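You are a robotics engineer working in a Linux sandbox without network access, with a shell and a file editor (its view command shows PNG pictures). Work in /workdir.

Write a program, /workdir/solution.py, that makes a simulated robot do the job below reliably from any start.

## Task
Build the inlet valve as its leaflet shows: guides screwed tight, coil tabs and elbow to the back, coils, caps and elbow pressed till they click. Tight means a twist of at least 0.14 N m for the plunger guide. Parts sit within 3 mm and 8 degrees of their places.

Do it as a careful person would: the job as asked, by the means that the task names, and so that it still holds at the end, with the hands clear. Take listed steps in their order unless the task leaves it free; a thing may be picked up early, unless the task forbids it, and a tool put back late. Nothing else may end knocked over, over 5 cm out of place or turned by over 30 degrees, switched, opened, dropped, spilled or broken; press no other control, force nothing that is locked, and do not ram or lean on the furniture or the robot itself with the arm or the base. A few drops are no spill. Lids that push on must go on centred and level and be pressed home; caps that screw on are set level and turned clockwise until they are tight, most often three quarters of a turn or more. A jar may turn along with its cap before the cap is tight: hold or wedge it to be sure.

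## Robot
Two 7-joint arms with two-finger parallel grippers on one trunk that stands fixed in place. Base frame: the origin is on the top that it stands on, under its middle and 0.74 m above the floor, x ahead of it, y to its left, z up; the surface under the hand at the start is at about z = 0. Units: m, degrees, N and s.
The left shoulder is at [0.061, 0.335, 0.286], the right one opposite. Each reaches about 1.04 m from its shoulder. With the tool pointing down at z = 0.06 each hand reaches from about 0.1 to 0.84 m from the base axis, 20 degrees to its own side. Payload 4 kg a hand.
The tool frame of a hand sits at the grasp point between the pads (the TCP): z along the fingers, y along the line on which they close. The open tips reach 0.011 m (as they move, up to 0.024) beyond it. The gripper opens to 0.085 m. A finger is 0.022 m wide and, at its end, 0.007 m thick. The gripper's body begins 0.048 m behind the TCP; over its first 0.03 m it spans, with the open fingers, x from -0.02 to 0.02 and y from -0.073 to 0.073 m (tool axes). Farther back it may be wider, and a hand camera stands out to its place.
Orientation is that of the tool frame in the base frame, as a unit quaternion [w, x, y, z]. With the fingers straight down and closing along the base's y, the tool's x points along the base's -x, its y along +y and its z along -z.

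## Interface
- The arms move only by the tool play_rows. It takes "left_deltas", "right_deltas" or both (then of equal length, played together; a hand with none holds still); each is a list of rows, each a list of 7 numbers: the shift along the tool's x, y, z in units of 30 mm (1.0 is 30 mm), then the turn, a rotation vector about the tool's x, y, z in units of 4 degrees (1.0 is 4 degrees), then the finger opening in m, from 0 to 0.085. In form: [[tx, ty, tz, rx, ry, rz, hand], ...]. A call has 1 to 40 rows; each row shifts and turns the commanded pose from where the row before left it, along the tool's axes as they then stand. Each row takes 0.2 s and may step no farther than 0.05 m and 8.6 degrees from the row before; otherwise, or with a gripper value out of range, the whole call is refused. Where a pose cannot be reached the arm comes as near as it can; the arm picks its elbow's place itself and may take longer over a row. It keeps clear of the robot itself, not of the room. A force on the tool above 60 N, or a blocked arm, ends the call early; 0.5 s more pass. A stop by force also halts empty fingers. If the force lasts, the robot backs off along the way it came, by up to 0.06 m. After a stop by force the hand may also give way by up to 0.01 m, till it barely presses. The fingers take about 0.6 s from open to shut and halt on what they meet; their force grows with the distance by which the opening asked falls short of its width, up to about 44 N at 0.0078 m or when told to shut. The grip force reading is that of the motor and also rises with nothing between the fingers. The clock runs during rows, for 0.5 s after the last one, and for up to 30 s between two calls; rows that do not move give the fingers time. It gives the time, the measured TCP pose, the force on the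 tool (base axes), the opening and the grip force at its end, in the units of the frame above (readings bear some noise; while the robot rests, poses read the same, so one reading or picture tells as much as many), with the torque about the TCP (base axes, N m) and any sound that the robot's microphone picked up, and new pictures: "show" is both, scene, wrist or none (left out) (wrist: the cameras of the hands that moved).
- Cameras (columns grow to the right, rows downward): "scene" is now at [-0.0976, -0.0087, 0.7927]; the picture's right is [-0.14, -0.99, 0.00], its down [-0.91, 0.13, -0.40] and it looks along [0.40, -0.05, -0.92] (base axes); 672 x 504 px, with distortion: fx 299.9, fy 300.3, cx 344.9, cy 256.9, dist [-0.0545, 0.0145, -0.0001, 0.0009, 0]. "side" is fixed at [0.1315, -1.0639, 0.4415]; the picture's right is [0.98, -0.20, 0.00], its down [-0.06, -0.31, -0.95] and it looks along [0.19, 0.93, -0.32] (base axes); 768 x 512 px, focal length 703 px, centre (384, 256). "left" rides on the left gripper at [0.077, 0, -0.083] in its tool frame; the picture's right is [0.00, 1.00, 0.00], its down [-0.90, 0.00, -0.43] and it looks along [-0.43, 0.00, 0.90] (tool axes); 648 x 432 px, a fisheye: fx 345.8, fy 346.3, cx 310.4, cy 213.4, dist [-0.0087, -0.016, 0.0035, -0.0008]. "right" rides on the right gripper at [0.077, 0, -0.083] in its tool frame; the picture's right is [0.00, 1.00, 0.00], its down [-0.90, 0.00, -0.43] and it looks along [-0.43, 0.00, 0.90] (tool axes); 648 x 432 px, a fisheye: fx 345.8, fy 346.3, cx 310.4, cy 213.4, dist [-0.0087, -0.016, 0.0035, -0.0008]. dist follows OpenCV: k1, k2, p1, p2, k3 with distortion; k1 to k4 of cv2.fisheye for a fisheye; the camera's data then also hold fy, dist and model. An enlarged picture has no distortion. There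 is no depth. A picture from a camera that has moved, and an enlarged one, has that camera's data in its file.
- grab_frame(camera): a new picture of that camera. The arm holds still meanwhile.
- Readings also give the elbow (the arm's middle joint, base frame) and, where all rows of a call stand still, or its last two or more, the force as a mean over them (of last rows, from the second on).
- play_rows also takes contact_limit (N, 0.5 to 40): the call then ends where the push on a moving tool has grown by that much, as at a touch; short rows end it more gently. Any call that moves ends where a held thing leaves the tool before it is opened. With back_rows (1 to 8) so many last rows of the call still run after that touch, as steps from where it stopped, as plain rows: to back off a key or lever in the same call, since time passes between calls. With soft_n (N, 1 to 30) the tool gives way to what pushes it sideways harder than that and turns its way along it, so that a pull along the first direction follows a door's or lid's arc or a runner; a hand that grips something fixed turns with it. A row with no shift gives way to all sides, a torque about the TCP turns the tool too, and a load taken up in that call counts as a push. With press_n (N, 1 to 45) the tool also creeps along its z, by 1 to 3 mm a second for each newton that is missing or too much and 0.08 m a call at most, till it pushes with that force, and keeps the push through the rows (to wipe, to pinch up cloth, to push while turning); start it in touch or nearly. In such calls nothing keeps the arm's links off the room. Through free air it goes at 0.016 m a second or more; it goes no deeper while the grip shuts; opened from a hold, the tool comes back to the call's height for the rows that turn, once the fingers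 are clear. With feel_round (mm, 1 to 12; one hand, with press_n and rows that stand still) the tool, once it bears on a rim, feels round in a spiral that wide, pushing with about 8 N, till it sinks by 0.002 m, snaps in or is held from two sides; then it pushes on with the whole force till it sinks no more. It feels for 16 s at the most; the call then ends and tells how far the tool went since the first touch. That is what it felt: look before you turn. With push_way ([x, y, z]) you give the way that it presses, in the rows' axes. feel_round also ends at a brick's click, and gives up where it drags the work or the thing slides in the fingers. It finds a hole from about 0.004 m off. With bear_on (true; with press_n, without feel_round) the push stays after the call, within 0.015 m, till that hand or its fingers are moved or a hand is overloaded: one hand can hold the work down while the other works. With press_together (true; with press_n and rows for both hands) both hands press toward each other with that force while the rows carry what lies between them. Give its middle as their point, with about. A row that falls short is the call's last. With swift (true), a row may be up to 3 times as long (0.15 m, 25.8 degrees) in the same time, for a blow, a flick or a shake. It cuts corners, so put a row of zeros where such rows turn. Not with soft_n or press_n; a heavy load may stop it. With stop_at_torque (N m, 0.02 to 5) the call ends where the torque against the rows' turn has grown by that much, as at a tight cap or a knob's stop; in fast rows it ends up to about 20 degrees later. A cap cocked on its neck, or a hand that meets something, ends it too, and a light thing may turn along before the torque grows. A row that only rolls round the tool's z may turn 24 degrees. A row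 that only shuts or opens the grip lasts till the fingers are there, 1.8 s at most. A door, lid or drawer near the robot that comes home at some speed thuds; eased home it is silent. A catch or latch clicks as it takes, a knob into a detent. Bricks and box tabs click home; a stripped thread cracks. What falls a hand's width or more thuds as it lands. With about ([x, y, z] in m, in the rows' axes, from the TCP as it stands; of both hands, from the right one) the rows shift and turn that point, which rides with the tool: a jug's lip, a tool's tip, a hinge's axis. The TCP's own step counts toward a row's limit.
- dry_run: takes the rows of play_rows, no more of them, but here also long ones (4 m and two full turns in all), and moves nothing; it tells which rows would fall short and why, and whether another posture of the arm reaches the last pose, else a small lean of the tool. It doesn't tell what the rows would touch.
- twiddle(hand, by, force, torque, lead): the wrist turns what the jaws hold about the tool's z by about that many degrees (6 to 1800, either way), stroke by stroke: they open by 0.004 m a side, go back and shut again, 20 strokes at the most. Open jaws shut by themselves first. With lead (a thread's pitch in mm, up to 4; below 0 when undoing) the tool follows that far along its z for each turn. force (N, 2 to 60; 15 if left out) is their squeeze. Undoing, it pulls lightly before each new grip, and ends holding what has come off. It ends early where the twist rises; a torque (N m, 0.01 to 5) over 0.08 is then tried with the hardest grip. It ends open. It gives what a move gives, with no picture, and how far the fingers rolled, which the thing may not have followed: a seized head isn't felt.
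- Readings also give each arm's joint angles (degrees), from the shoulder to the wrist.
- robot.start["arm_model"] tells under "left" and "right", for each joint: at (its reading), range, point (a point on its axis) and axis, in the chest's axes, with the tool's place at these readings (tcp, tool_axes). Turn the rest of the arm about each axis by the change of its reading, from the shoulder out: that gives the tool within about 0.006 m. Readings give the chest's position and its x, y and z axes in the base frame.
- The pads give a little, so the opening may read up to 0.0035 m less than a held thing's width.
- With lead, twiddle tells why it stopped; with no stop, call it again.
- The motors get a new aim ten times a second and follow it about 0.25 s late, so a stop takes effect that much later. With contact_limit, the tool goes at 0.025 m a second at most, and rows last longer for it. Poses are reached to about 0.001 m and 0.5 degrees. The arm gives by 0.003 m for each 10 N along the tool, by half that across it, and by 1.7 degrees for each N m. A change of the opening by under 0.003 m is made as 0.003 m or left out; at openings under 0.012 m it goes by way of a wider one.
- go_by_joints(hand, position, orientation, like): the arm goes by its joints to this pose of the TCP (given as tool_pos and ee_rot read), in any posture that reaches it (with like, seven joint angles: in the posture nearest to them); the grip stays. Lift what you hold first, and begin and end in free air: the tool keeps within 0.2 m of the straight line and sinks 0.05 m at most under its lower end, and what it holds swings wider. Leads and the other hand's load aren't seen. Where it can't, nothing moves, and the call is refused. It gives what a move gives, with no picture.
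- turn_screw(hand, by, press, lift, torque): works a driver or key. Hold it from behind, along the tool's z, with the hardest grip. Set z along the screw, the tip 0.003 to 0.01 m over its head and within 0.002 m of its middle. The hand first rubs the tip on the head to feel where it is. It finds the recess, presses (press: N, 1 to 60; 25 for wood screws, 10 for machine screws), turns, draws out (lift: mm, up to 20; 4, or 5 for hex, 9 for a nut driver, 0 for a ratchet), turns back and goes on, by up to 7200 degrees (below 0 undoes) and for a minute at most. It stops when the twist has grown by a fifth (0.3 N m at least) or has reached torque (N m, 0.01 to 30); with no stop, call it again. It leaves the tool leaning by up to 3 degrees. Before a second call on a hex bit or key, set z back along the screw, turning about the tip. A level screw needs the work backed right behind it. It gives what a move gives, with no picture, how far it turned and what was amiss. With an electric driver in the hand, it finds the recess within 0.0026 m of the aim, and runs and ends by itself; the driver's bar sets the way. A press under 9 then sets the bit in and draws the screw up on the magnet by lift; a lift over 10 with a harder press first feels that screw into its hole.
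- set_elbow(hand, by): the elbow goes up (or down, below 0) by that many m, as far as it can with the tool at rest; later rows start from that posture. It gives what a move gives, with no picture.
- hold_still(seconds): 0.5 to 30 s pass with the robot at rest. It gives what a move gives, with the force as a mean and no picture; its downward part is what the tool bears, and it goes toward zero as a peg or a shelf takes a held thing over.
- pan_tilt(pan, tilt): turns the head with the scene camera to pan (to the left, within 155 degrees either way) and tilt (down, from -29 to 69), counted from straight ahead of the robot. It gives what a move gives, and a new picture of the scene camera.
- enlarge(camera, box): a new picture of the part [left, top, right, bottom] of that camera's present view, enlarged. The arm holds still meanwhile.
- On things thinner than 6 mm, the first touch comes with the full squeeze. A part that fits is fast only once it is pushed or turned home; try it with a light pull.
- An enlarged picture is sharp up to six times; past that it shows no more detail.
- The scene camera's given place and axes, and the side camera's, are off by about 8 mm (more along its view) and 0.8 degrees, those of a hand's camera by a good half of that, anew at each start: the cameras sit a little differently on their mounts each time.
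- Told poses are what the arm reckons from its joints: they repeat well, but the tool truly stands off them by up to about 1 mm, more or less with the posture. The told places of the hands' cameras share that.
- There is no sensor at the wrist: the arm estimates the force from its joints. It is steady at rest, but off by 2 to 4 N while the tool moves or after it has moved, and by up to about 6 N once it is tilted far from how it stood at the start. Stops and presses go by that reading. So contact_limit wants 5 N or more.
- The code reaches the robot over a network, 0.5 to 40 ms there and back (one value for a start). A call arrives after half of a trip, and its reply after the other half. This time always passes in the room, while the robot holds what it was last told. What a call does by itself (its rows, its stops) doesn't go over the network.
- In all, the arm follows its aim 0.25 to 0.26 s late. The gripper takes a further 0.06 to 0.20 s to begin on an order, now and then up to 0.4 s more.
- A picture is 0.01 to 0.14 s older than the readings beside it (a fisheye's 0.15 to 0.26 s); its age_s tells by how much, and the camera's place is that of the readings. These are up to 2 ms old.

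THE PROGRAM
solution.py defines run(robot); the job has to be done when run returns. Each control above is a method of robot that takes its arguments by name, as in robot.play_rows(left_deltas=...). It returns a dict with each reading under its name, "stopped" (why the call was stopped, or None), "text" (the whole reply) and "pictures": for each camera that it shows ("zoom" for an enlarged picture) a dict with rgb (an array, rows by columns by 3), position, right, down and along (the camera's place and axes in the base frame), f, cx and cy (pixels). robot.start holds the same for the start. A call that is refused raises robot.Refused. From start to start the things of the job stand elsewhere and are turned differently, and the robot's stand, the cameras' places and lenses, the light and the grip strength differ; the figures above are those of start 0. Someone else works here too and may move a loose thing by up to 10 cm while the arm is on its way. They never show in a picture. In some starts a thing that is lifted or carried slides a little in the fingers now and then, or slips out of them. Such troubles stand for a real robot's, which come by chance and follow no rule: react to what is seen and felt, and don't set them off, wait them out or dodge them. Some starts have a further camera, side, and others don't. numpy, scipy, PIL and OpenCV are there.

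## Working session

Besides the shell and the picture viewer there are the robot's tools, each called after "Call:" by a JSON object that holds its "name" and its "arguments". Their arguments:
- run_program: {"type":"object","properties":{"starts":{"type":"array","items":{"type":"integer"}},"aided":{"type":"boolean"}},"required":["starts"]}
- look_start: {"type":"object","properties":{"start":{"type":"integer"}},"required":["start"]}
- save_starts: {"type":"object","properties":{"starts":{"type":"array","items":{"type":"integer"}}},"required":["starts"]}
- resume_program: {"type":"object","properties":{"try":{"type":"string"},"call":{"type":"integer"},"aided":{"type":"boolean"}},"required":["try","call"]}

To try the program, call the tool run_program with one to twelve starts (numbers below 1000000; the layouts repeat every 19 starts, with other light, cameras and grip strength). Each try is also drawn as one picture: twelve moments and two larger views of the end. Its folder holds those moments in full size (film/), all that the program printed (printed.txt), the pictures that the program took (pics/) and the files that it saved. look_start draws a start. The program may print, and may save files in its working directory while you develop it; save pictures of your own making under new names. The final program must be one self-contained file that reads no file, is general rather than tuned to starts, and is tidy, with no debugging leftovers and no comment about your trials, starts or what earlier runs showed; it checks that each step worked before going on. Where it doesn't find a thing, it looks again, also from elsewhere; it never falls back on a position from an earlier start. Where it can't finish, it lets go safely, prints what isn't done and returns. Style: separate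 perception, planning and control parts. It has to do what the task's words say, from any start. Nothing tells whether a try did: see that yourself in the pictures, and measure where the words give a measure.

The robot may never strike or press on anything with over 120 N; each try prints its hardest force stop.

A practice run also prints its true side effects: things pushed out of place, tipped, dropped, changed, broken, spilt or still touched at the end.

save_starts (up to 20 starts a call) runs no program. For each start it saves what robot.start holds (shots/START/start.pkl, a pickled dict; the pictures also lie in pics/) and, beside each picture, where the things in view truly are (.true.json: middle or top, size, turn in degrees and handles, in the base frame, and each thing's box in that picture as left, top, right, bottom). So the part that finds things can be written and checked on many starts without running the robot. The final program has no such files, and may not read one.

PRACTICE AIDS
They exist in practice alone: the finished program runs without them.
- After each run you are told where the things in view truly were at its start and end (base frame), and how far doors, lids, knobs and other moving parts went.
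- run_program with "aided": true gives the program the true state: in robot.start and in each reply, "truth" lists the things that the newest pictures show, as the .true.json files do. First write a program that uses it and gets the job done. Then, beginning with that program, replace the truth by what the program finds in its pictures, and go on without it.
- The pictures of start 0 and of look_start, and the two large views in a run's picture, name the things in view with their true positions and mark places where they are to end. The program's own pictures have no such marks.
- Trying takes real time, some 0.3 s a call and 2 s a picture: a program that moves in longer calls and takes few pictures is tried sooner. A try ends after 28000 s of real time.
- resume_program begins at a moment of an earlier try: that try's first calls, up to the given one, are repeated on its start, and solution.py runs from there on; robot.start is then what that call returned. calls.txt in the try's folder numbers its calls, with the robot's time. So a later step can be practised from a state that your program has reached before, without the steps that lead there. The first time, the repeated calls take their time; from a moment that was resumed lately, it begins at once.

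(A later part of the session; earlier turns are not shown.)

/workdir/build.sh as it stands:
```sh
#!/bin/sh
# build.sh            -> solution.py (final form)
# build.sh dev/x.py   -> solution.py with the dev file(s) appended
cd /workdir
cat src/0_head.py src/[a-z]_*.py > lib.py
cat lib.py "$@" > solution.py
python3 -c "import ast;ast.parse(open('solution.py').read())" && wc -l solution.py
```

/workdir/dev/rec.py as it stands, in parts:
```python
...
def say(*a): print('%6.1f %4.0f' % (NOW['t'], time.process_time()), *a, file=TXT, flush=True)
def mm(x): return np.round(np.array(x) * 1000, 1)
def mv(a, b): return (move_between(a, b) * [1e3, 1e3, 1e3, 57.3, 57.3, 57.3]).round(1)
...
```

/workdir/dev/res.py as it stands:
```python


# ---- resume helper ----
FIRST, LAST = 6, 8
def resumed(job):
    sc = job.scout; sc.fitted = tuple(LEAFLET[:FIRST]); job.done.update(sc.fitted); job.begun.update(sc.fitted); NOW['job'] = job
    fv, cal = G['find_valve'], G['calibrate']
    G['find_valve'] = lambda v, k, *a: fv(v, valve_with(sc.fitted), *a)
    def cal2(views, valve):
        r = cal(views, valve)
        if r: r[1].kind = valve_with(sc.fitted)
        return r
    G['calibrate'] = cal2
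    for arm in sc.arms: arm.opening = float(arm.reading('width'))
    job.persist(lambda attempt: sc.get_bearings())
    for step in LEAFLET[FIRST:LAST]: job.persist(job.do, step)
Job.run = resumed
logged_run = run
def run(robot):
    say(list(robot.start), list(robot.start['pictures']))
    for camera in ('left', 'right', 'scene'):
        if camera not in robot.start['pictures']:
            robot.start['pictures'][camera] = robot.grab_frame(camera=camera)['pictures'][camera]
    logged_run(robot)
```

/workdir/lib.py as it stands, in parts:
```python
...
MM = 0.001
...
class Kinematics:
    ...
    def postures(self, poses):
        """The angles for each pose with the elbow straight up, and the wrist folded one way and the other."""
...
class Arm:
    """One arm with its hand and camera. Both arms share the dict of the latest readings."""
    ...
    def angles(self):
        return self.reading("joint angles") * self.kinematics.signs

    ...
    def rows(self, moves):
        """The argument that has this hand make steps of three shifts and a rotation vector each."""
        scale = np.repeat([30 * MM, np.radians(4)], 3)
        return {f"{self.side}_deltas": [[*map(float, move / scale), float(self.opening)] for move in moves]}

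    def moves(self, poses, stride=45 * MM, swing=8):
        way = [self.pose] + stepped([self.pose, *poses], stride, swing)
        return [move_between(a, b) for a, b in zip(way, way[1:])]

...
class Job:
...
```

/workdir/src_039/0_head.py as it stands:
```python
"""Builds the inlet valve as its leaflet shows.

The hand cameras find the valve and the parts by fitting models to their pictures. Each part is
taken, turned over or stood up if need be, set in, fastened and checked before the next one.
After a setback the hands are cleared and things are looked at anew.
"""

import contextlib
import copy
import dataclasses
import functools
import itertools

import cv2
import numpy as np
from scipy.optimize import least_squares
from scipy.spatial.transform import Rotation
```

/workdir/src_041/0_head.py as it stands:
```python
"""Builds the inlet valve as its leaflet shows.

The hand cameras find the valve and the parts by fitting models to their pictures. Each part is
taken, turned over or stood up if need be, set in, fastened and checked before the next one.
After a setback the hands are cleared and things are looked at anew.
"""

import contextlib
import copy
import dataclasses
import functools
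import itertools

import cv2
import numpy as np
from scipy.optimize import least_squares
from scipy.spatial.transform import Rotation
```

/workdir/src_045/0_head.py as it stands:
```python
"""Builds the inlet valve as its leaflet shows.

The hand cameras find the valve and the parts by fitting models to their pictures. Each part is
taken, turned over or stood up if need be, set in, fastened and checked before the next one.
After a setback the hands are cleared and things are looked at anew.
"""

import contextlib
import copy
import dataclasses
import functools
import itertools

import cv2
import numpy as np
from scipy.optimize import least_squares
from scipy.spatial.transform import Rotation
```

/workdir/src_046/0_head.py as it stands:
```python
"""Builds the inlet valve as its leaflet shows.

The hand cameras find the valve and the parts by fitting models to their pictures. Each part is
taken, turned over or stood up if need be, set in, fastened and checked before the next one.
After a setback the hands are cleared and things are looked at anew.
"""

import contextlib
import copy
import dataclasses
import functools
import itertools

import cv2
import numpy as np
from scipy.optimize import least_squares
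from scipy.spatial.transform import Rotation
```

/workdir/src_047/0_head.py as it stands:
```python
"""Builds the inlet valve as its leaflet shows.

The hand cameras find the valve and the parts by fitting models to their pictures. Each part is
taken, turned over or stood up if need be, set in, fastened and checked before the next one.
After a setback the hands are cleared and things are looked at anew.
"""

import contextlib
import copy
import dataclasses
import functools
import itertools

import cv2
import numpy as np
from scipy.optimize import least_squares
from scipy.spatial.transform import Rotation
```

View /workdir/runs/047_start368/film.png

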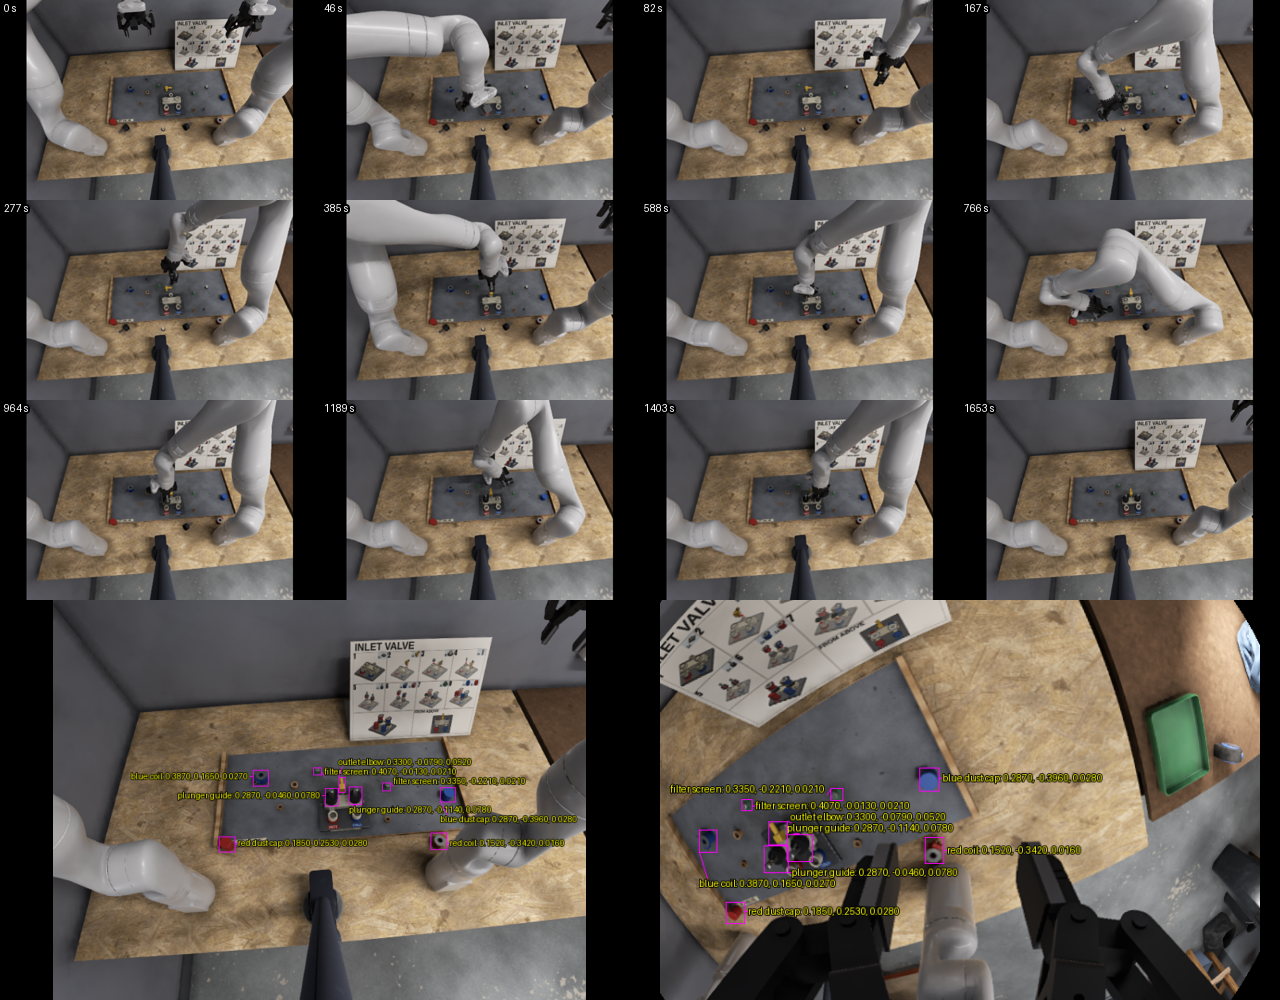

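```bash
cd /workdir && cat > dev/x_reach.py <<'E'


# ---- why the arm falls short ----
FIRST, LAST = 7, 8
Job.ATTEMPTS = 3
old_travel = Arm.travel
def travel2(arm, bench, goal, *onward):
    try: return old_travel(arm, bench, goal, *onward)
    except Setback as e:
        if 'does not reach' in str(e):
            say('  SHORT', arm.side, 'goal', mm(goal[:3, 3]), 'x', goal[:3, 0].round(2), 'z', goal[:3, 2].round(2), 'off', mv(goal, arm.pose), 'J', arm.angles.round(), 'want', arm.kinematics.postures(goal).round())
            say('  TEXT', arm.readings['text'][:900])
            r = arm.robot.dry_run(**arm.rows(arm.moves([goal], 10 * MM, 4)))
            say('  DRY', r['text'])
        raise
Arm.travel = travel2
E
sh build.sh dev/rec.py dev/res.py dev/x_reach.py; grep -n "DO red coil" -A12 runs/041_start330/log.txt | cut -c1-220 | head -40
```

```text
2827 solution.py
272:1215.6   76 === DO red coil (red seat) attempt 0 call 606 MB 421
273-1226.2   77 study v[97, 98] red coil@[ 151.  -341.2   16. ] tilt 0 hd -49 sup 0.48 sh 0.59
274-1226.2   78 plan right final False lean 40/40 open 48.0/48.0 cost 5.2 goal [ 217.1 -296.8   11. ] grip [ 7.8  2.1 28.7] 
275-1237.6   78   grip 48.0 -> 47.5 g 0.0 F [ 1.   1.6 -1.3] Tz -0.09 dT -0.01
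276-1243.4   78   hoverfit v[99] [ 3.1 -1.1 -0. ] 0.65 was 0.48
277-1248.7   78   #625 r play_rows {'contact_limit': 7} [ 156.1 -340.6   28.9] F [3.7 3.3 3. ] Tz 0.58 w 47.5 g 0.1   
278-1248.7   78   lower [ 0.2 -0.5 -0.5  0.1 -0.2  0.2]
279-1250.5   78   grip 23.0 -> 30.0 g 49.0 F [3.8 3.1 1.8] Tz 0.59 dT -0.01
280-1257.3   78   #630 r play_rows {'contact_limit': 8} [ 224.1 -299.7   64.9] F [4.5 2.6 1.2] Tz 0.52 w 30.0 g 49.1   
281-1257.3   78   load v[100] [-0.5 -0.2 -0.3] 1 0.64 
282-1262.9   79   #635 r play_rows {'contact_limit': 7} [ 225.2 -301.1   39.3] F [4.4 2.4 4.9] Tz 0.45 w 30.0 g 49.1   
283-1262.9   79   lower [ 0.2  0.3 -0.7  0.1 -0.2 -0.1]
284-1264.0   79   grip 48.0 -> 48.5 g 0.1 F [4.7 2.6 1.6] Tz 0.51 dT -0.06
--
474:1831.7  125 === DO red coil (red seat) attempt 0 call 977 MB 449
475-1852.5  126   valve v[161] [ 1.1  0.7  0.  -0.2] 0.54
476-1852.5  127   valve v[162] [ 1.8  1.6  0.1 -0.2] 0.47
477-1852.5  128   seated v[161, 162] red coil@[295.9 -47.3  86.5] tilt 1 hd -1 sup 0.61 sh 0.58 
478-1852.5  128   misfit [0.3 0.3] [ 0.7 -1.4]
479-1852.5  128 === DO blue coil (blue seat) attempt 0 call 986 MB 449
480-1873.8  129   valve v[163] [-1.9  1.   0.1  0.1] 0.57
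481-1873.8  129   valve v[164] [-1.8 -0.8  0.3  0.2] 0.55
482-1873.8  131   seated v[163, 164] blue coil@[ 294.6 -114.9   86.4] tilt 0 hd -0 sup 0.62 sh 0.63 
483-1873.8  131   misfit [ 0.2 -0. ] [ 0.4 -0.8]
484-1873.8  131 === DO red cap (red inlet) attempt 0 call 995 MB 449
485-1886.0  132   valve v[165] [ 1.2  1.  -0.1 -0. ] 0.6
486-1886.0  133   valve v[166] [1.8 0.1 0.1 0.3] 0.59
```

Call:
{"name": "resume_program", "arguments": {"try": "047_start368", "call": 733}}

```text
start 368: the program ran to its end; ended at 1675 s after 147 calls; force stops 0; side effects: none; picture: runs/048_start368/film.png
truly, at the start (base frame, m): valve diaphragm middle [0.13, -0.019, 0.008], turned -164.0 degrees; steel plunger middle [0.222, -0.263, 0.026], turned -127.0 degrees; filter screen middle [0.407, -0.013, 0.021], turned -130.0 degrees; valve diaphragm middle [0.372, -0.312, 0.019], turned 12.0 degrees; steel plunger middle [0.462, 0.063, 0.026], turned -178.0 degrees; filter screen middle [0.335, -0.221, 0.021], turned -47.0 degrees; plunger guide middle [0.142, 0.199, 0.014], turned -152.0 degrees; red coil middle [0.152, -0.342, 0.016], turned -139.0 degrees; red dust cap middle [0.185, 0.253, 0.028], turned -115.0 degrees; plunger guide middle [0.138, -0.16, 0.014], turned -109.0 degrees; blue coil middle [0.386, 0.165, 0.027], turned 41.0 degrees; blue dust cap middle [0.287, -0.396, 0.028], turned 113.0 degrees; outlet elbow middle [0.376, -0.071, 0.02], turned -106.0 degrees; valve leaflet middle [0.621, -0.342, 0.133], turned -91.0 degrees; valve job board middle [0.341, -0.08, 0.017], turned -90.0 degrees; valve body middle [0.271, -0.08, 0.034], turned -90.0 degrees
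truly, at the end (base frame, m): valve diaphragm middle [0.287, -0.045, 0.059], turned -163.0 degrees; steel plunger middle [0.286, -0.114, 0.073], turned -126.0 degrees; filter screen middle [0.407, -0.013, 0.021], turned -130.0 degrees; valve diaphragm middle [0.286, -0.114, 0.059], turned 15.0 degrees; steel plunger middle [0.287, -0.045, 0.073], turned -178.0 degrees; filter screen middle [0.335, -0.221, 0.021], turned -47.0 degrees; plunger guide middle [0.286, -0.046, 0.078], turned 170.0 degrees; red coil middle [0.295, -0.045, 0.086], turned -89.0 degrees; red dust cap middle [0.185, 0.253, 0.028], turned -115.0 degrees; plunger guide middle [0.287, -0.114, 0.078], turned 125.0 degrees; blue coil middle [0.387, 0.165, 0.027], turned 41.0 degrees; blue dust cap middle [0.287, -0.396, 0.028], turned 113.0 degrees; outlet elbow middle [0.33, -0.079, 0.052], turned -89.0 degrees
Not done: blue coil (blue seat), screen (red inlet), screen (blue inlet), red cap (red inlet), blue cap (blue inlet)
```

```bash
cd /workdir; grep -n "DO red coil" -A22 runs/048_start368/log.txt | cut -c1-420 | head -40; ls runs/047_start368/pics | tail -12; ls runs/047_start368/film; cat dev/t_wall.py | head -40
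```

```text
5:1499.4   23 === DO red coil (red seat) attempt 0 call 46 MB 293
6-1520.9   24 study v[15, 16] red coil@[ 152.1 -342.3   16. ] tilt 0 hd -49 sup 0.60 sh 0.54
7-1520.9   26 plan right final False lean 40/40 open 48.0/48.0 cost 4.5 goal [ 215.6 -295.2   11. ] grip [ 7.8  2.1 28.7] 
8-1525.6   26   grip 48.0 -> 48.0 g 0.0 F [0.4 4.  1.4] Tz 0.17 dT 0.02
9-1527.6   27   hoverfit v[17] [-0.8 -0.   0. ] 0.73 was 0.6
10-1534.1   27   #61 r play_rows {'contact_limit': 7} [ 152.7 -341.    29.5] F [0.4 1.3 3.3] Tz 0.29 w 48.0 g 0.1   
11-1534.1   27   lower [-0.4  0.2 -0.7  0.1 -0.  -0.1]
12-1535.9   27   grip 23.0 -> 30.4 g 56.4 F [0.5 1.4 3.4] Tz 0.3 dT -0.01
13-1542.8   27   #66 r play_rows {'contact_limit': 8} [ 222.6 -298.4   65.5] F [-2.4  0.   3.6] Tz -0.03 w 30.4 g 56.5   
14-1542.8   27   load v[18] [ 0.1 -0.   0. ] 0 0.7 
15-1547.9   29   #69 r play_rows {'contact_limit': 7} [ 223.2 -298.5   40.4] F [-0.4  1.6  3.3] Tz 0.17 w 30.4 g 56.6   
16-1547.9   29   lower [ 0.  -0.2 -0.4 -0.1  0.2  0.1]
17-1549.0   29   grip 48.0 -> 48.4 g 0.0 F [-0.6  2.1  3.2] Tz 0.16 dT 0.01
18-1554.4   31 study v[19, 20] red coil@[ 222.7 -300.7   27. ] tilt 0 hd -41 sup 0.69 sh 0.53
19-1554.4   31 plan left final True lean 0/0 open 48.0/48.0 cost 0.6 goal [287.7 -45.9  70.2] grip [ 0.   0.  30.9] 
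20-1561.6   31   grip 48.0 -> 48.0 g 0.1 F [0.9 0.8 1.7] Tz -0.05 dT 0.01
21-1572.5   31   hoverfit v[21] [-0.3  0.  -0. ] 0.76 was 0.69
22-1576.1   31   #86 l play_rows {'contact_limit': 7} [ 216.4 -295.6   41.6] F [1.8 1.2 1.1] Tz 0.01 w 48.0 g 0.0   
23-1576.1   31   lower [ 0.2  0.1  0.3  0.1 -0.3 -0.2]
24-1577.9   31   grip 23.0 -> 30.4 g 56.5 F [0.5 1.8 2.4] Tz 0.02 dT -0.01
25-1589.1   31   #94 l play_rows {'contact_limit': 8} [287.9 -45.8 145.6] F [0.5 1.3 0.8] Tz 0.1 w 30.4 g 56.1   
26-1589.1   31   load v[22] [-0.5  0.4 -0.3] 0 0.42 
27-1589.1   32   valve v[22] [-0.4  0.   0.3  0.1] 0.5
876_zoom.json
876_zoom.png
879_zoom.json
879_zoom.png
889_zoom.json
889_zoom.png
892_zoom.json
892_zoom.png
912_zoom.json
912_zoom.png
915_zoom.json
915_zoom.png
00_0s.png
01_46s.png
02_82s.png
03_167s.png
04_277s.png
05_385s.png
06_588s.png
07_766s.png
08_964s.png
09_1189s.png
10_1403s.png
11_1653s.png
"""parts that have rolled against something: is there a plan?  t_wall.py seed count"""
import sys; sys.path.insert(0,'dev')
from t_state import *
st=pickle.load(open('runs/041_start318/states.pkl','rb'))[3]
arms,bench=restore(None,st)
RESTS={'coil':[(0,0),(90,75),(90,-105)],'cap':[(0,0),(90,0)],'elbow':[(90,90),(90,-90)],'screen':[(0,0),(118,0),(60,0)],'guide':[(106,0)],'diaphragm':[(0,0),(108,0),(108,0)],'plunger':[(90,0)]}
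for a in arms: a.readings[a.side+'_joint angles']=a.resting_angles()*a.kinematics.signs
def case(seed):
    rng=np.random.default_rng(seed)
    i=rng.integers(len(LEAFLET)); step=LEAFLET[i]; K=step.kind
    bench.valve.kind=valve_with(tuple(LEAFLET[:i])); R=RESTS[K.name.split()[-1]]; tilt,spin=R[rng.integers(len(R))]
    pts0=K.model.skin(2*MM)[0]; bodies=[(BOARD,bench.board)]+[t.body for t in bench.fixed]
    on_plate=seed%3==0
    while True:
        x,y=(bench.valve.pose[:2,3]+rng.uniform(-.065,.065,2)) if on_plate else (rng.uniform(.14,.48),rng.uniform(-.45,.3))
        p=turn('z',rng.uniform(0,360))@turn('y',tilt)@turn('z',spin)@shifts(-K.model.bounds[0]); p=shift(x,y)@p
        level=bench.ground(np.array([[x,y,0]]))[0]; p=raised(p,level-K.model.lowest(p)); pts=carry(p,pts0); high=pts[pts[:,2]>level+.006]
        g=min(m.distance(carry(inverse(q),pts)).min() for m,q in bodies); g2=min(m.distance(carry(inverse(q),high)).min() for m,q in bodies)
        if g>-.0005 and (on_plate or g2<.003): break
    th=Thing(K,p); bench.loose=[th]
    return th,step,'%4d %-10s %3d %.3f %.3f z %.0f'%(seed,K.name.replace(' ','_'),tilt,x,y,level*1e3)
if __name__=='__main__':
  for seed in (map(int,sys.argv[2:]) if sys.argv[1]=='-' else range(int(sys.argv[1]),int(sys.argv[1])+int(sys.argv[2]))):
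    th,step,s=case(seed); t0=time.time()
    pl=plan_next(arms,bench,th,step,Dice(),2)
    print(s,'NONE' if pl is None else 'cost %.1f width %.0f'%(pl.cost,pl.width*1e3),'%.0fs'%(time.time()-t0),flush=True)
```

```bash
cd /workdir && ls -la --time-style=full-iso runs/048_start368 dev/x_reach.py | awk '{print $7,$9}'; cat dev/t_state.py | head -40; grep -n calibrate runs/048_start368/log.txt; ls runs/047_start368/pics/*.png | tail -20 | tr '\n' ' '; cat runs/047_start368/pics/915_zoom.json
```

```text
06:58:17.304952604 dev/x_reach.py
 
 
 
07:21:12.687913605 .
06:58:41.267856605 ..
00:00:00.000000000 calls.txt
07:20:42.002888286 elb.pkl
07:21:12.307913589 film
00:00:00.000000000 film.png
07:20:41.991912311 log.pkl
07:20:41.983912310 log.txt
07:20:33.861659843 pics
07:20:41.983912310 printed.txt
06:58:41.273740677 solution.py
07:20:42.002853786 states.pkl
import sys; sys.path.insert(0,'dev')
from data import *
import lib
class R: pass
def restore(run,st):
    rb=R(); rb.start=pickle.load(open('shots/0/start.pkl','rb')); rd=dict(st['readings'])
    arms=[Arm(rb,s,rd) for s in OUTWARD]
    for a,(o,h,l) in zip(arms,st['arms']): a.opening,a.held_width,a.load=o,h,l and Thing(KINDS[l[0]],l[1])
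    bench=Bench(st['board'],Thing(valve_with(tuple(LEAFLET[k] for k in st['fitted'])),st['valve']),[Thing(KINDS[k],p) for k,p in st['loose']])
    return arms,bench
if __name__=='__main__':
  for run in sys.argv[1:]:
    for st in pickle.load(open('runs/%s/states.pkl'%run,'rb')):
        if 'no way to its' not in st['m']: continue
        arms,bench=restore(run,st); side,goal=st['goal']; arm=arms[side=='right']; K=arm.kinematics
        print(run,st['n'],side,arm.angles.round(),arm.pose[:3,3],'goal',goal[:3,3],K.postures(goal).round(),K.awkwardness(K.postures(goal)))
        kc=lib.keeps_clear
        def kc2(cloud,poses,obs,room=.012):
            r=kc(cloud,poses,obs,room)
            if not r: print('     blocked',[(g[[0,-1]].round(4),g.min().round(4),g.argmin(),len(g)) for g in (cloud.clearance(poses,[o]) for o in obs)])
            return r
        lib.keeps_clear=kc2
        for floor in (.135,.22):
            print('  floor',floor,K.postures(raised(goal,max(0,floor-arm.cloud.lowest(goal)))).round())
            w=next(routes(arm,bench,[goal],floor,True,.003),None); print('  ->',w and np.round(w))
        lib.keeps_clear=kc
2:1448.1    5 calibrate [-7.6  6.6 -3.4 -0.1 -0.1  0.6] valve@[271.  -80.6  34. ] tilt 0 hd 0 sup 0.54 sh 0.00
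3:1484.1    8 calibrate [-4.3 -1.9  2.2 -0.   0.1  0.4] valve@[271.7 -79.9  34. ] tilt 0 hd 0 sup 0.55 sh 0.00
runs/047_start368/pics/736_zoom.png runs/047_start368/pics/750_zoom.png runs/047_start368/pics/791_zoom.png runs/047_start368/pics/794_zoom.png runs/047_start368/pics/796_zoom.png runs/047_start368/pics/799_zoom.png runs/047_start368/pics/811_zoom.png runs/047_start368/pics/814_zoom.png runs/047_start368/pics/822_zoom.png runs/047_start368/pics/825_zoom.png runs/047_start368/pics/833_zoom.png runs/047_start368/pics/836_zoom.png runs/047_start368/pics/855_zoom.png runs/047_start368/pics/858_zoom.png runs/047_start368/pics/876_zoom.png runs/047_start368/pics/879_zoom.png runs/047_start368/pics/889_zoom.png runs/047_start368/pics/892_zoom.png runs/047_start368/pics/912_zoom.png runs/047_start368/pics/915_zoom.png {"position": [0.2792, -0.2697, 0.1534], "right": [0.4997, -0.8661, -0.0007], "down": [-0.4455, -0.2578, 0.8574], "along": [-0.7428, -0.4282, -0.5148], "f": 815.3, "cx": 300.7, "cy": 529.3, "age_s": 0.179}
```

```bash
cd /workdir && ls src dev runs | head -120 && wc -l src/* && cat build.sh
```

```text
dev:
c_cal.py
c_eval.py
c_new.py
c_prev.py
c_ref.py
c_try.py
cal.pkl
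caps.pkl
coils.pkl
collect.py
cref
data.py
depth.py
ed.py
loads.pkl
loads.py
mount.pkl
rec.py
ref.pkl
res.py
s_plunger.py
s_stats.py
show_spots.py
spots.pkl
st_plot.py
studies.py
studies_a.pkl
studies_b.pkl
studies_c.pkl
studies_d.pkl
sv.py
t_318.py
t_board.py
t_cal.py
t_caps.py
t_caps2.py
t_caps3.py
t_chain.py
t_coil.py
t_coils.py
t_coils2.py
t_coils3.py
t_col.py
t_drag.py
t_plan.py
t_refine.py
t_route.py
t_spot.py
t_state.py
t_strip.py
t_valve.py
t_wall.py
t_wrist.py
t_yaw.py
vthr.py
x_cal.py
x_cling.py
x_drag.py
x_foot.py
x_foot2.py
x_foot3.py
x_foot4.py
x_foot5.py
x_hop.py
x_reach.py
x_room.py
zv.py

runs:
002_start9
003_start0
004_start0
005_start0
006_start3
007_start3
008_start0
009_start0
010_start0
011_start0
012_start0
013_start0
014_start0
015_start0
016_start0
017_start1
017_start9
018_start10
018_start15
018_start6
018_start9
019_start19
019_start23
019_start26
019_start30
019_start32
019_start35
019_start36
020_start0
020_start2
020_start5
021_start0
022_start0
023_start39
023_start40
023_start41
023_start42
023_start43
023_start44
023_start45
023_start46
023_start47
023_start48
023_start49
023_start53
024_start58
024_start59
024_start61
024_start62
024_start63
    17 src/0_head.py
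   359 src/a_geometry.py
   239 src/b_catalogue.py
   115 src/b_world.py
   162 src/c_views.py
   120 src/d_finding.py
   223 src/d_spotting.py
   187 src/d_studying.py
    94 src/e_kinematics.py
   108 src/f_planning.py
   328 src/f_plans.py
   207 src/g_control.py
   181 src/h_scouting.py
   229 src/i_handling.py
   138 src/j_job.py
  2707 total
#!/bin/sh
# build.sh            -> solution.py (final form)
# build.sh dev/x.py   -> solution.py with the dev file(s) appended
cd /workdir
cat src/0_head.py src/[a-z]_*.py > lib.py
cat lib.py "$@" > solution.py
python3 -c "import ast;ast.parse(open('solution.py').read())" && wc -l solution.py
```

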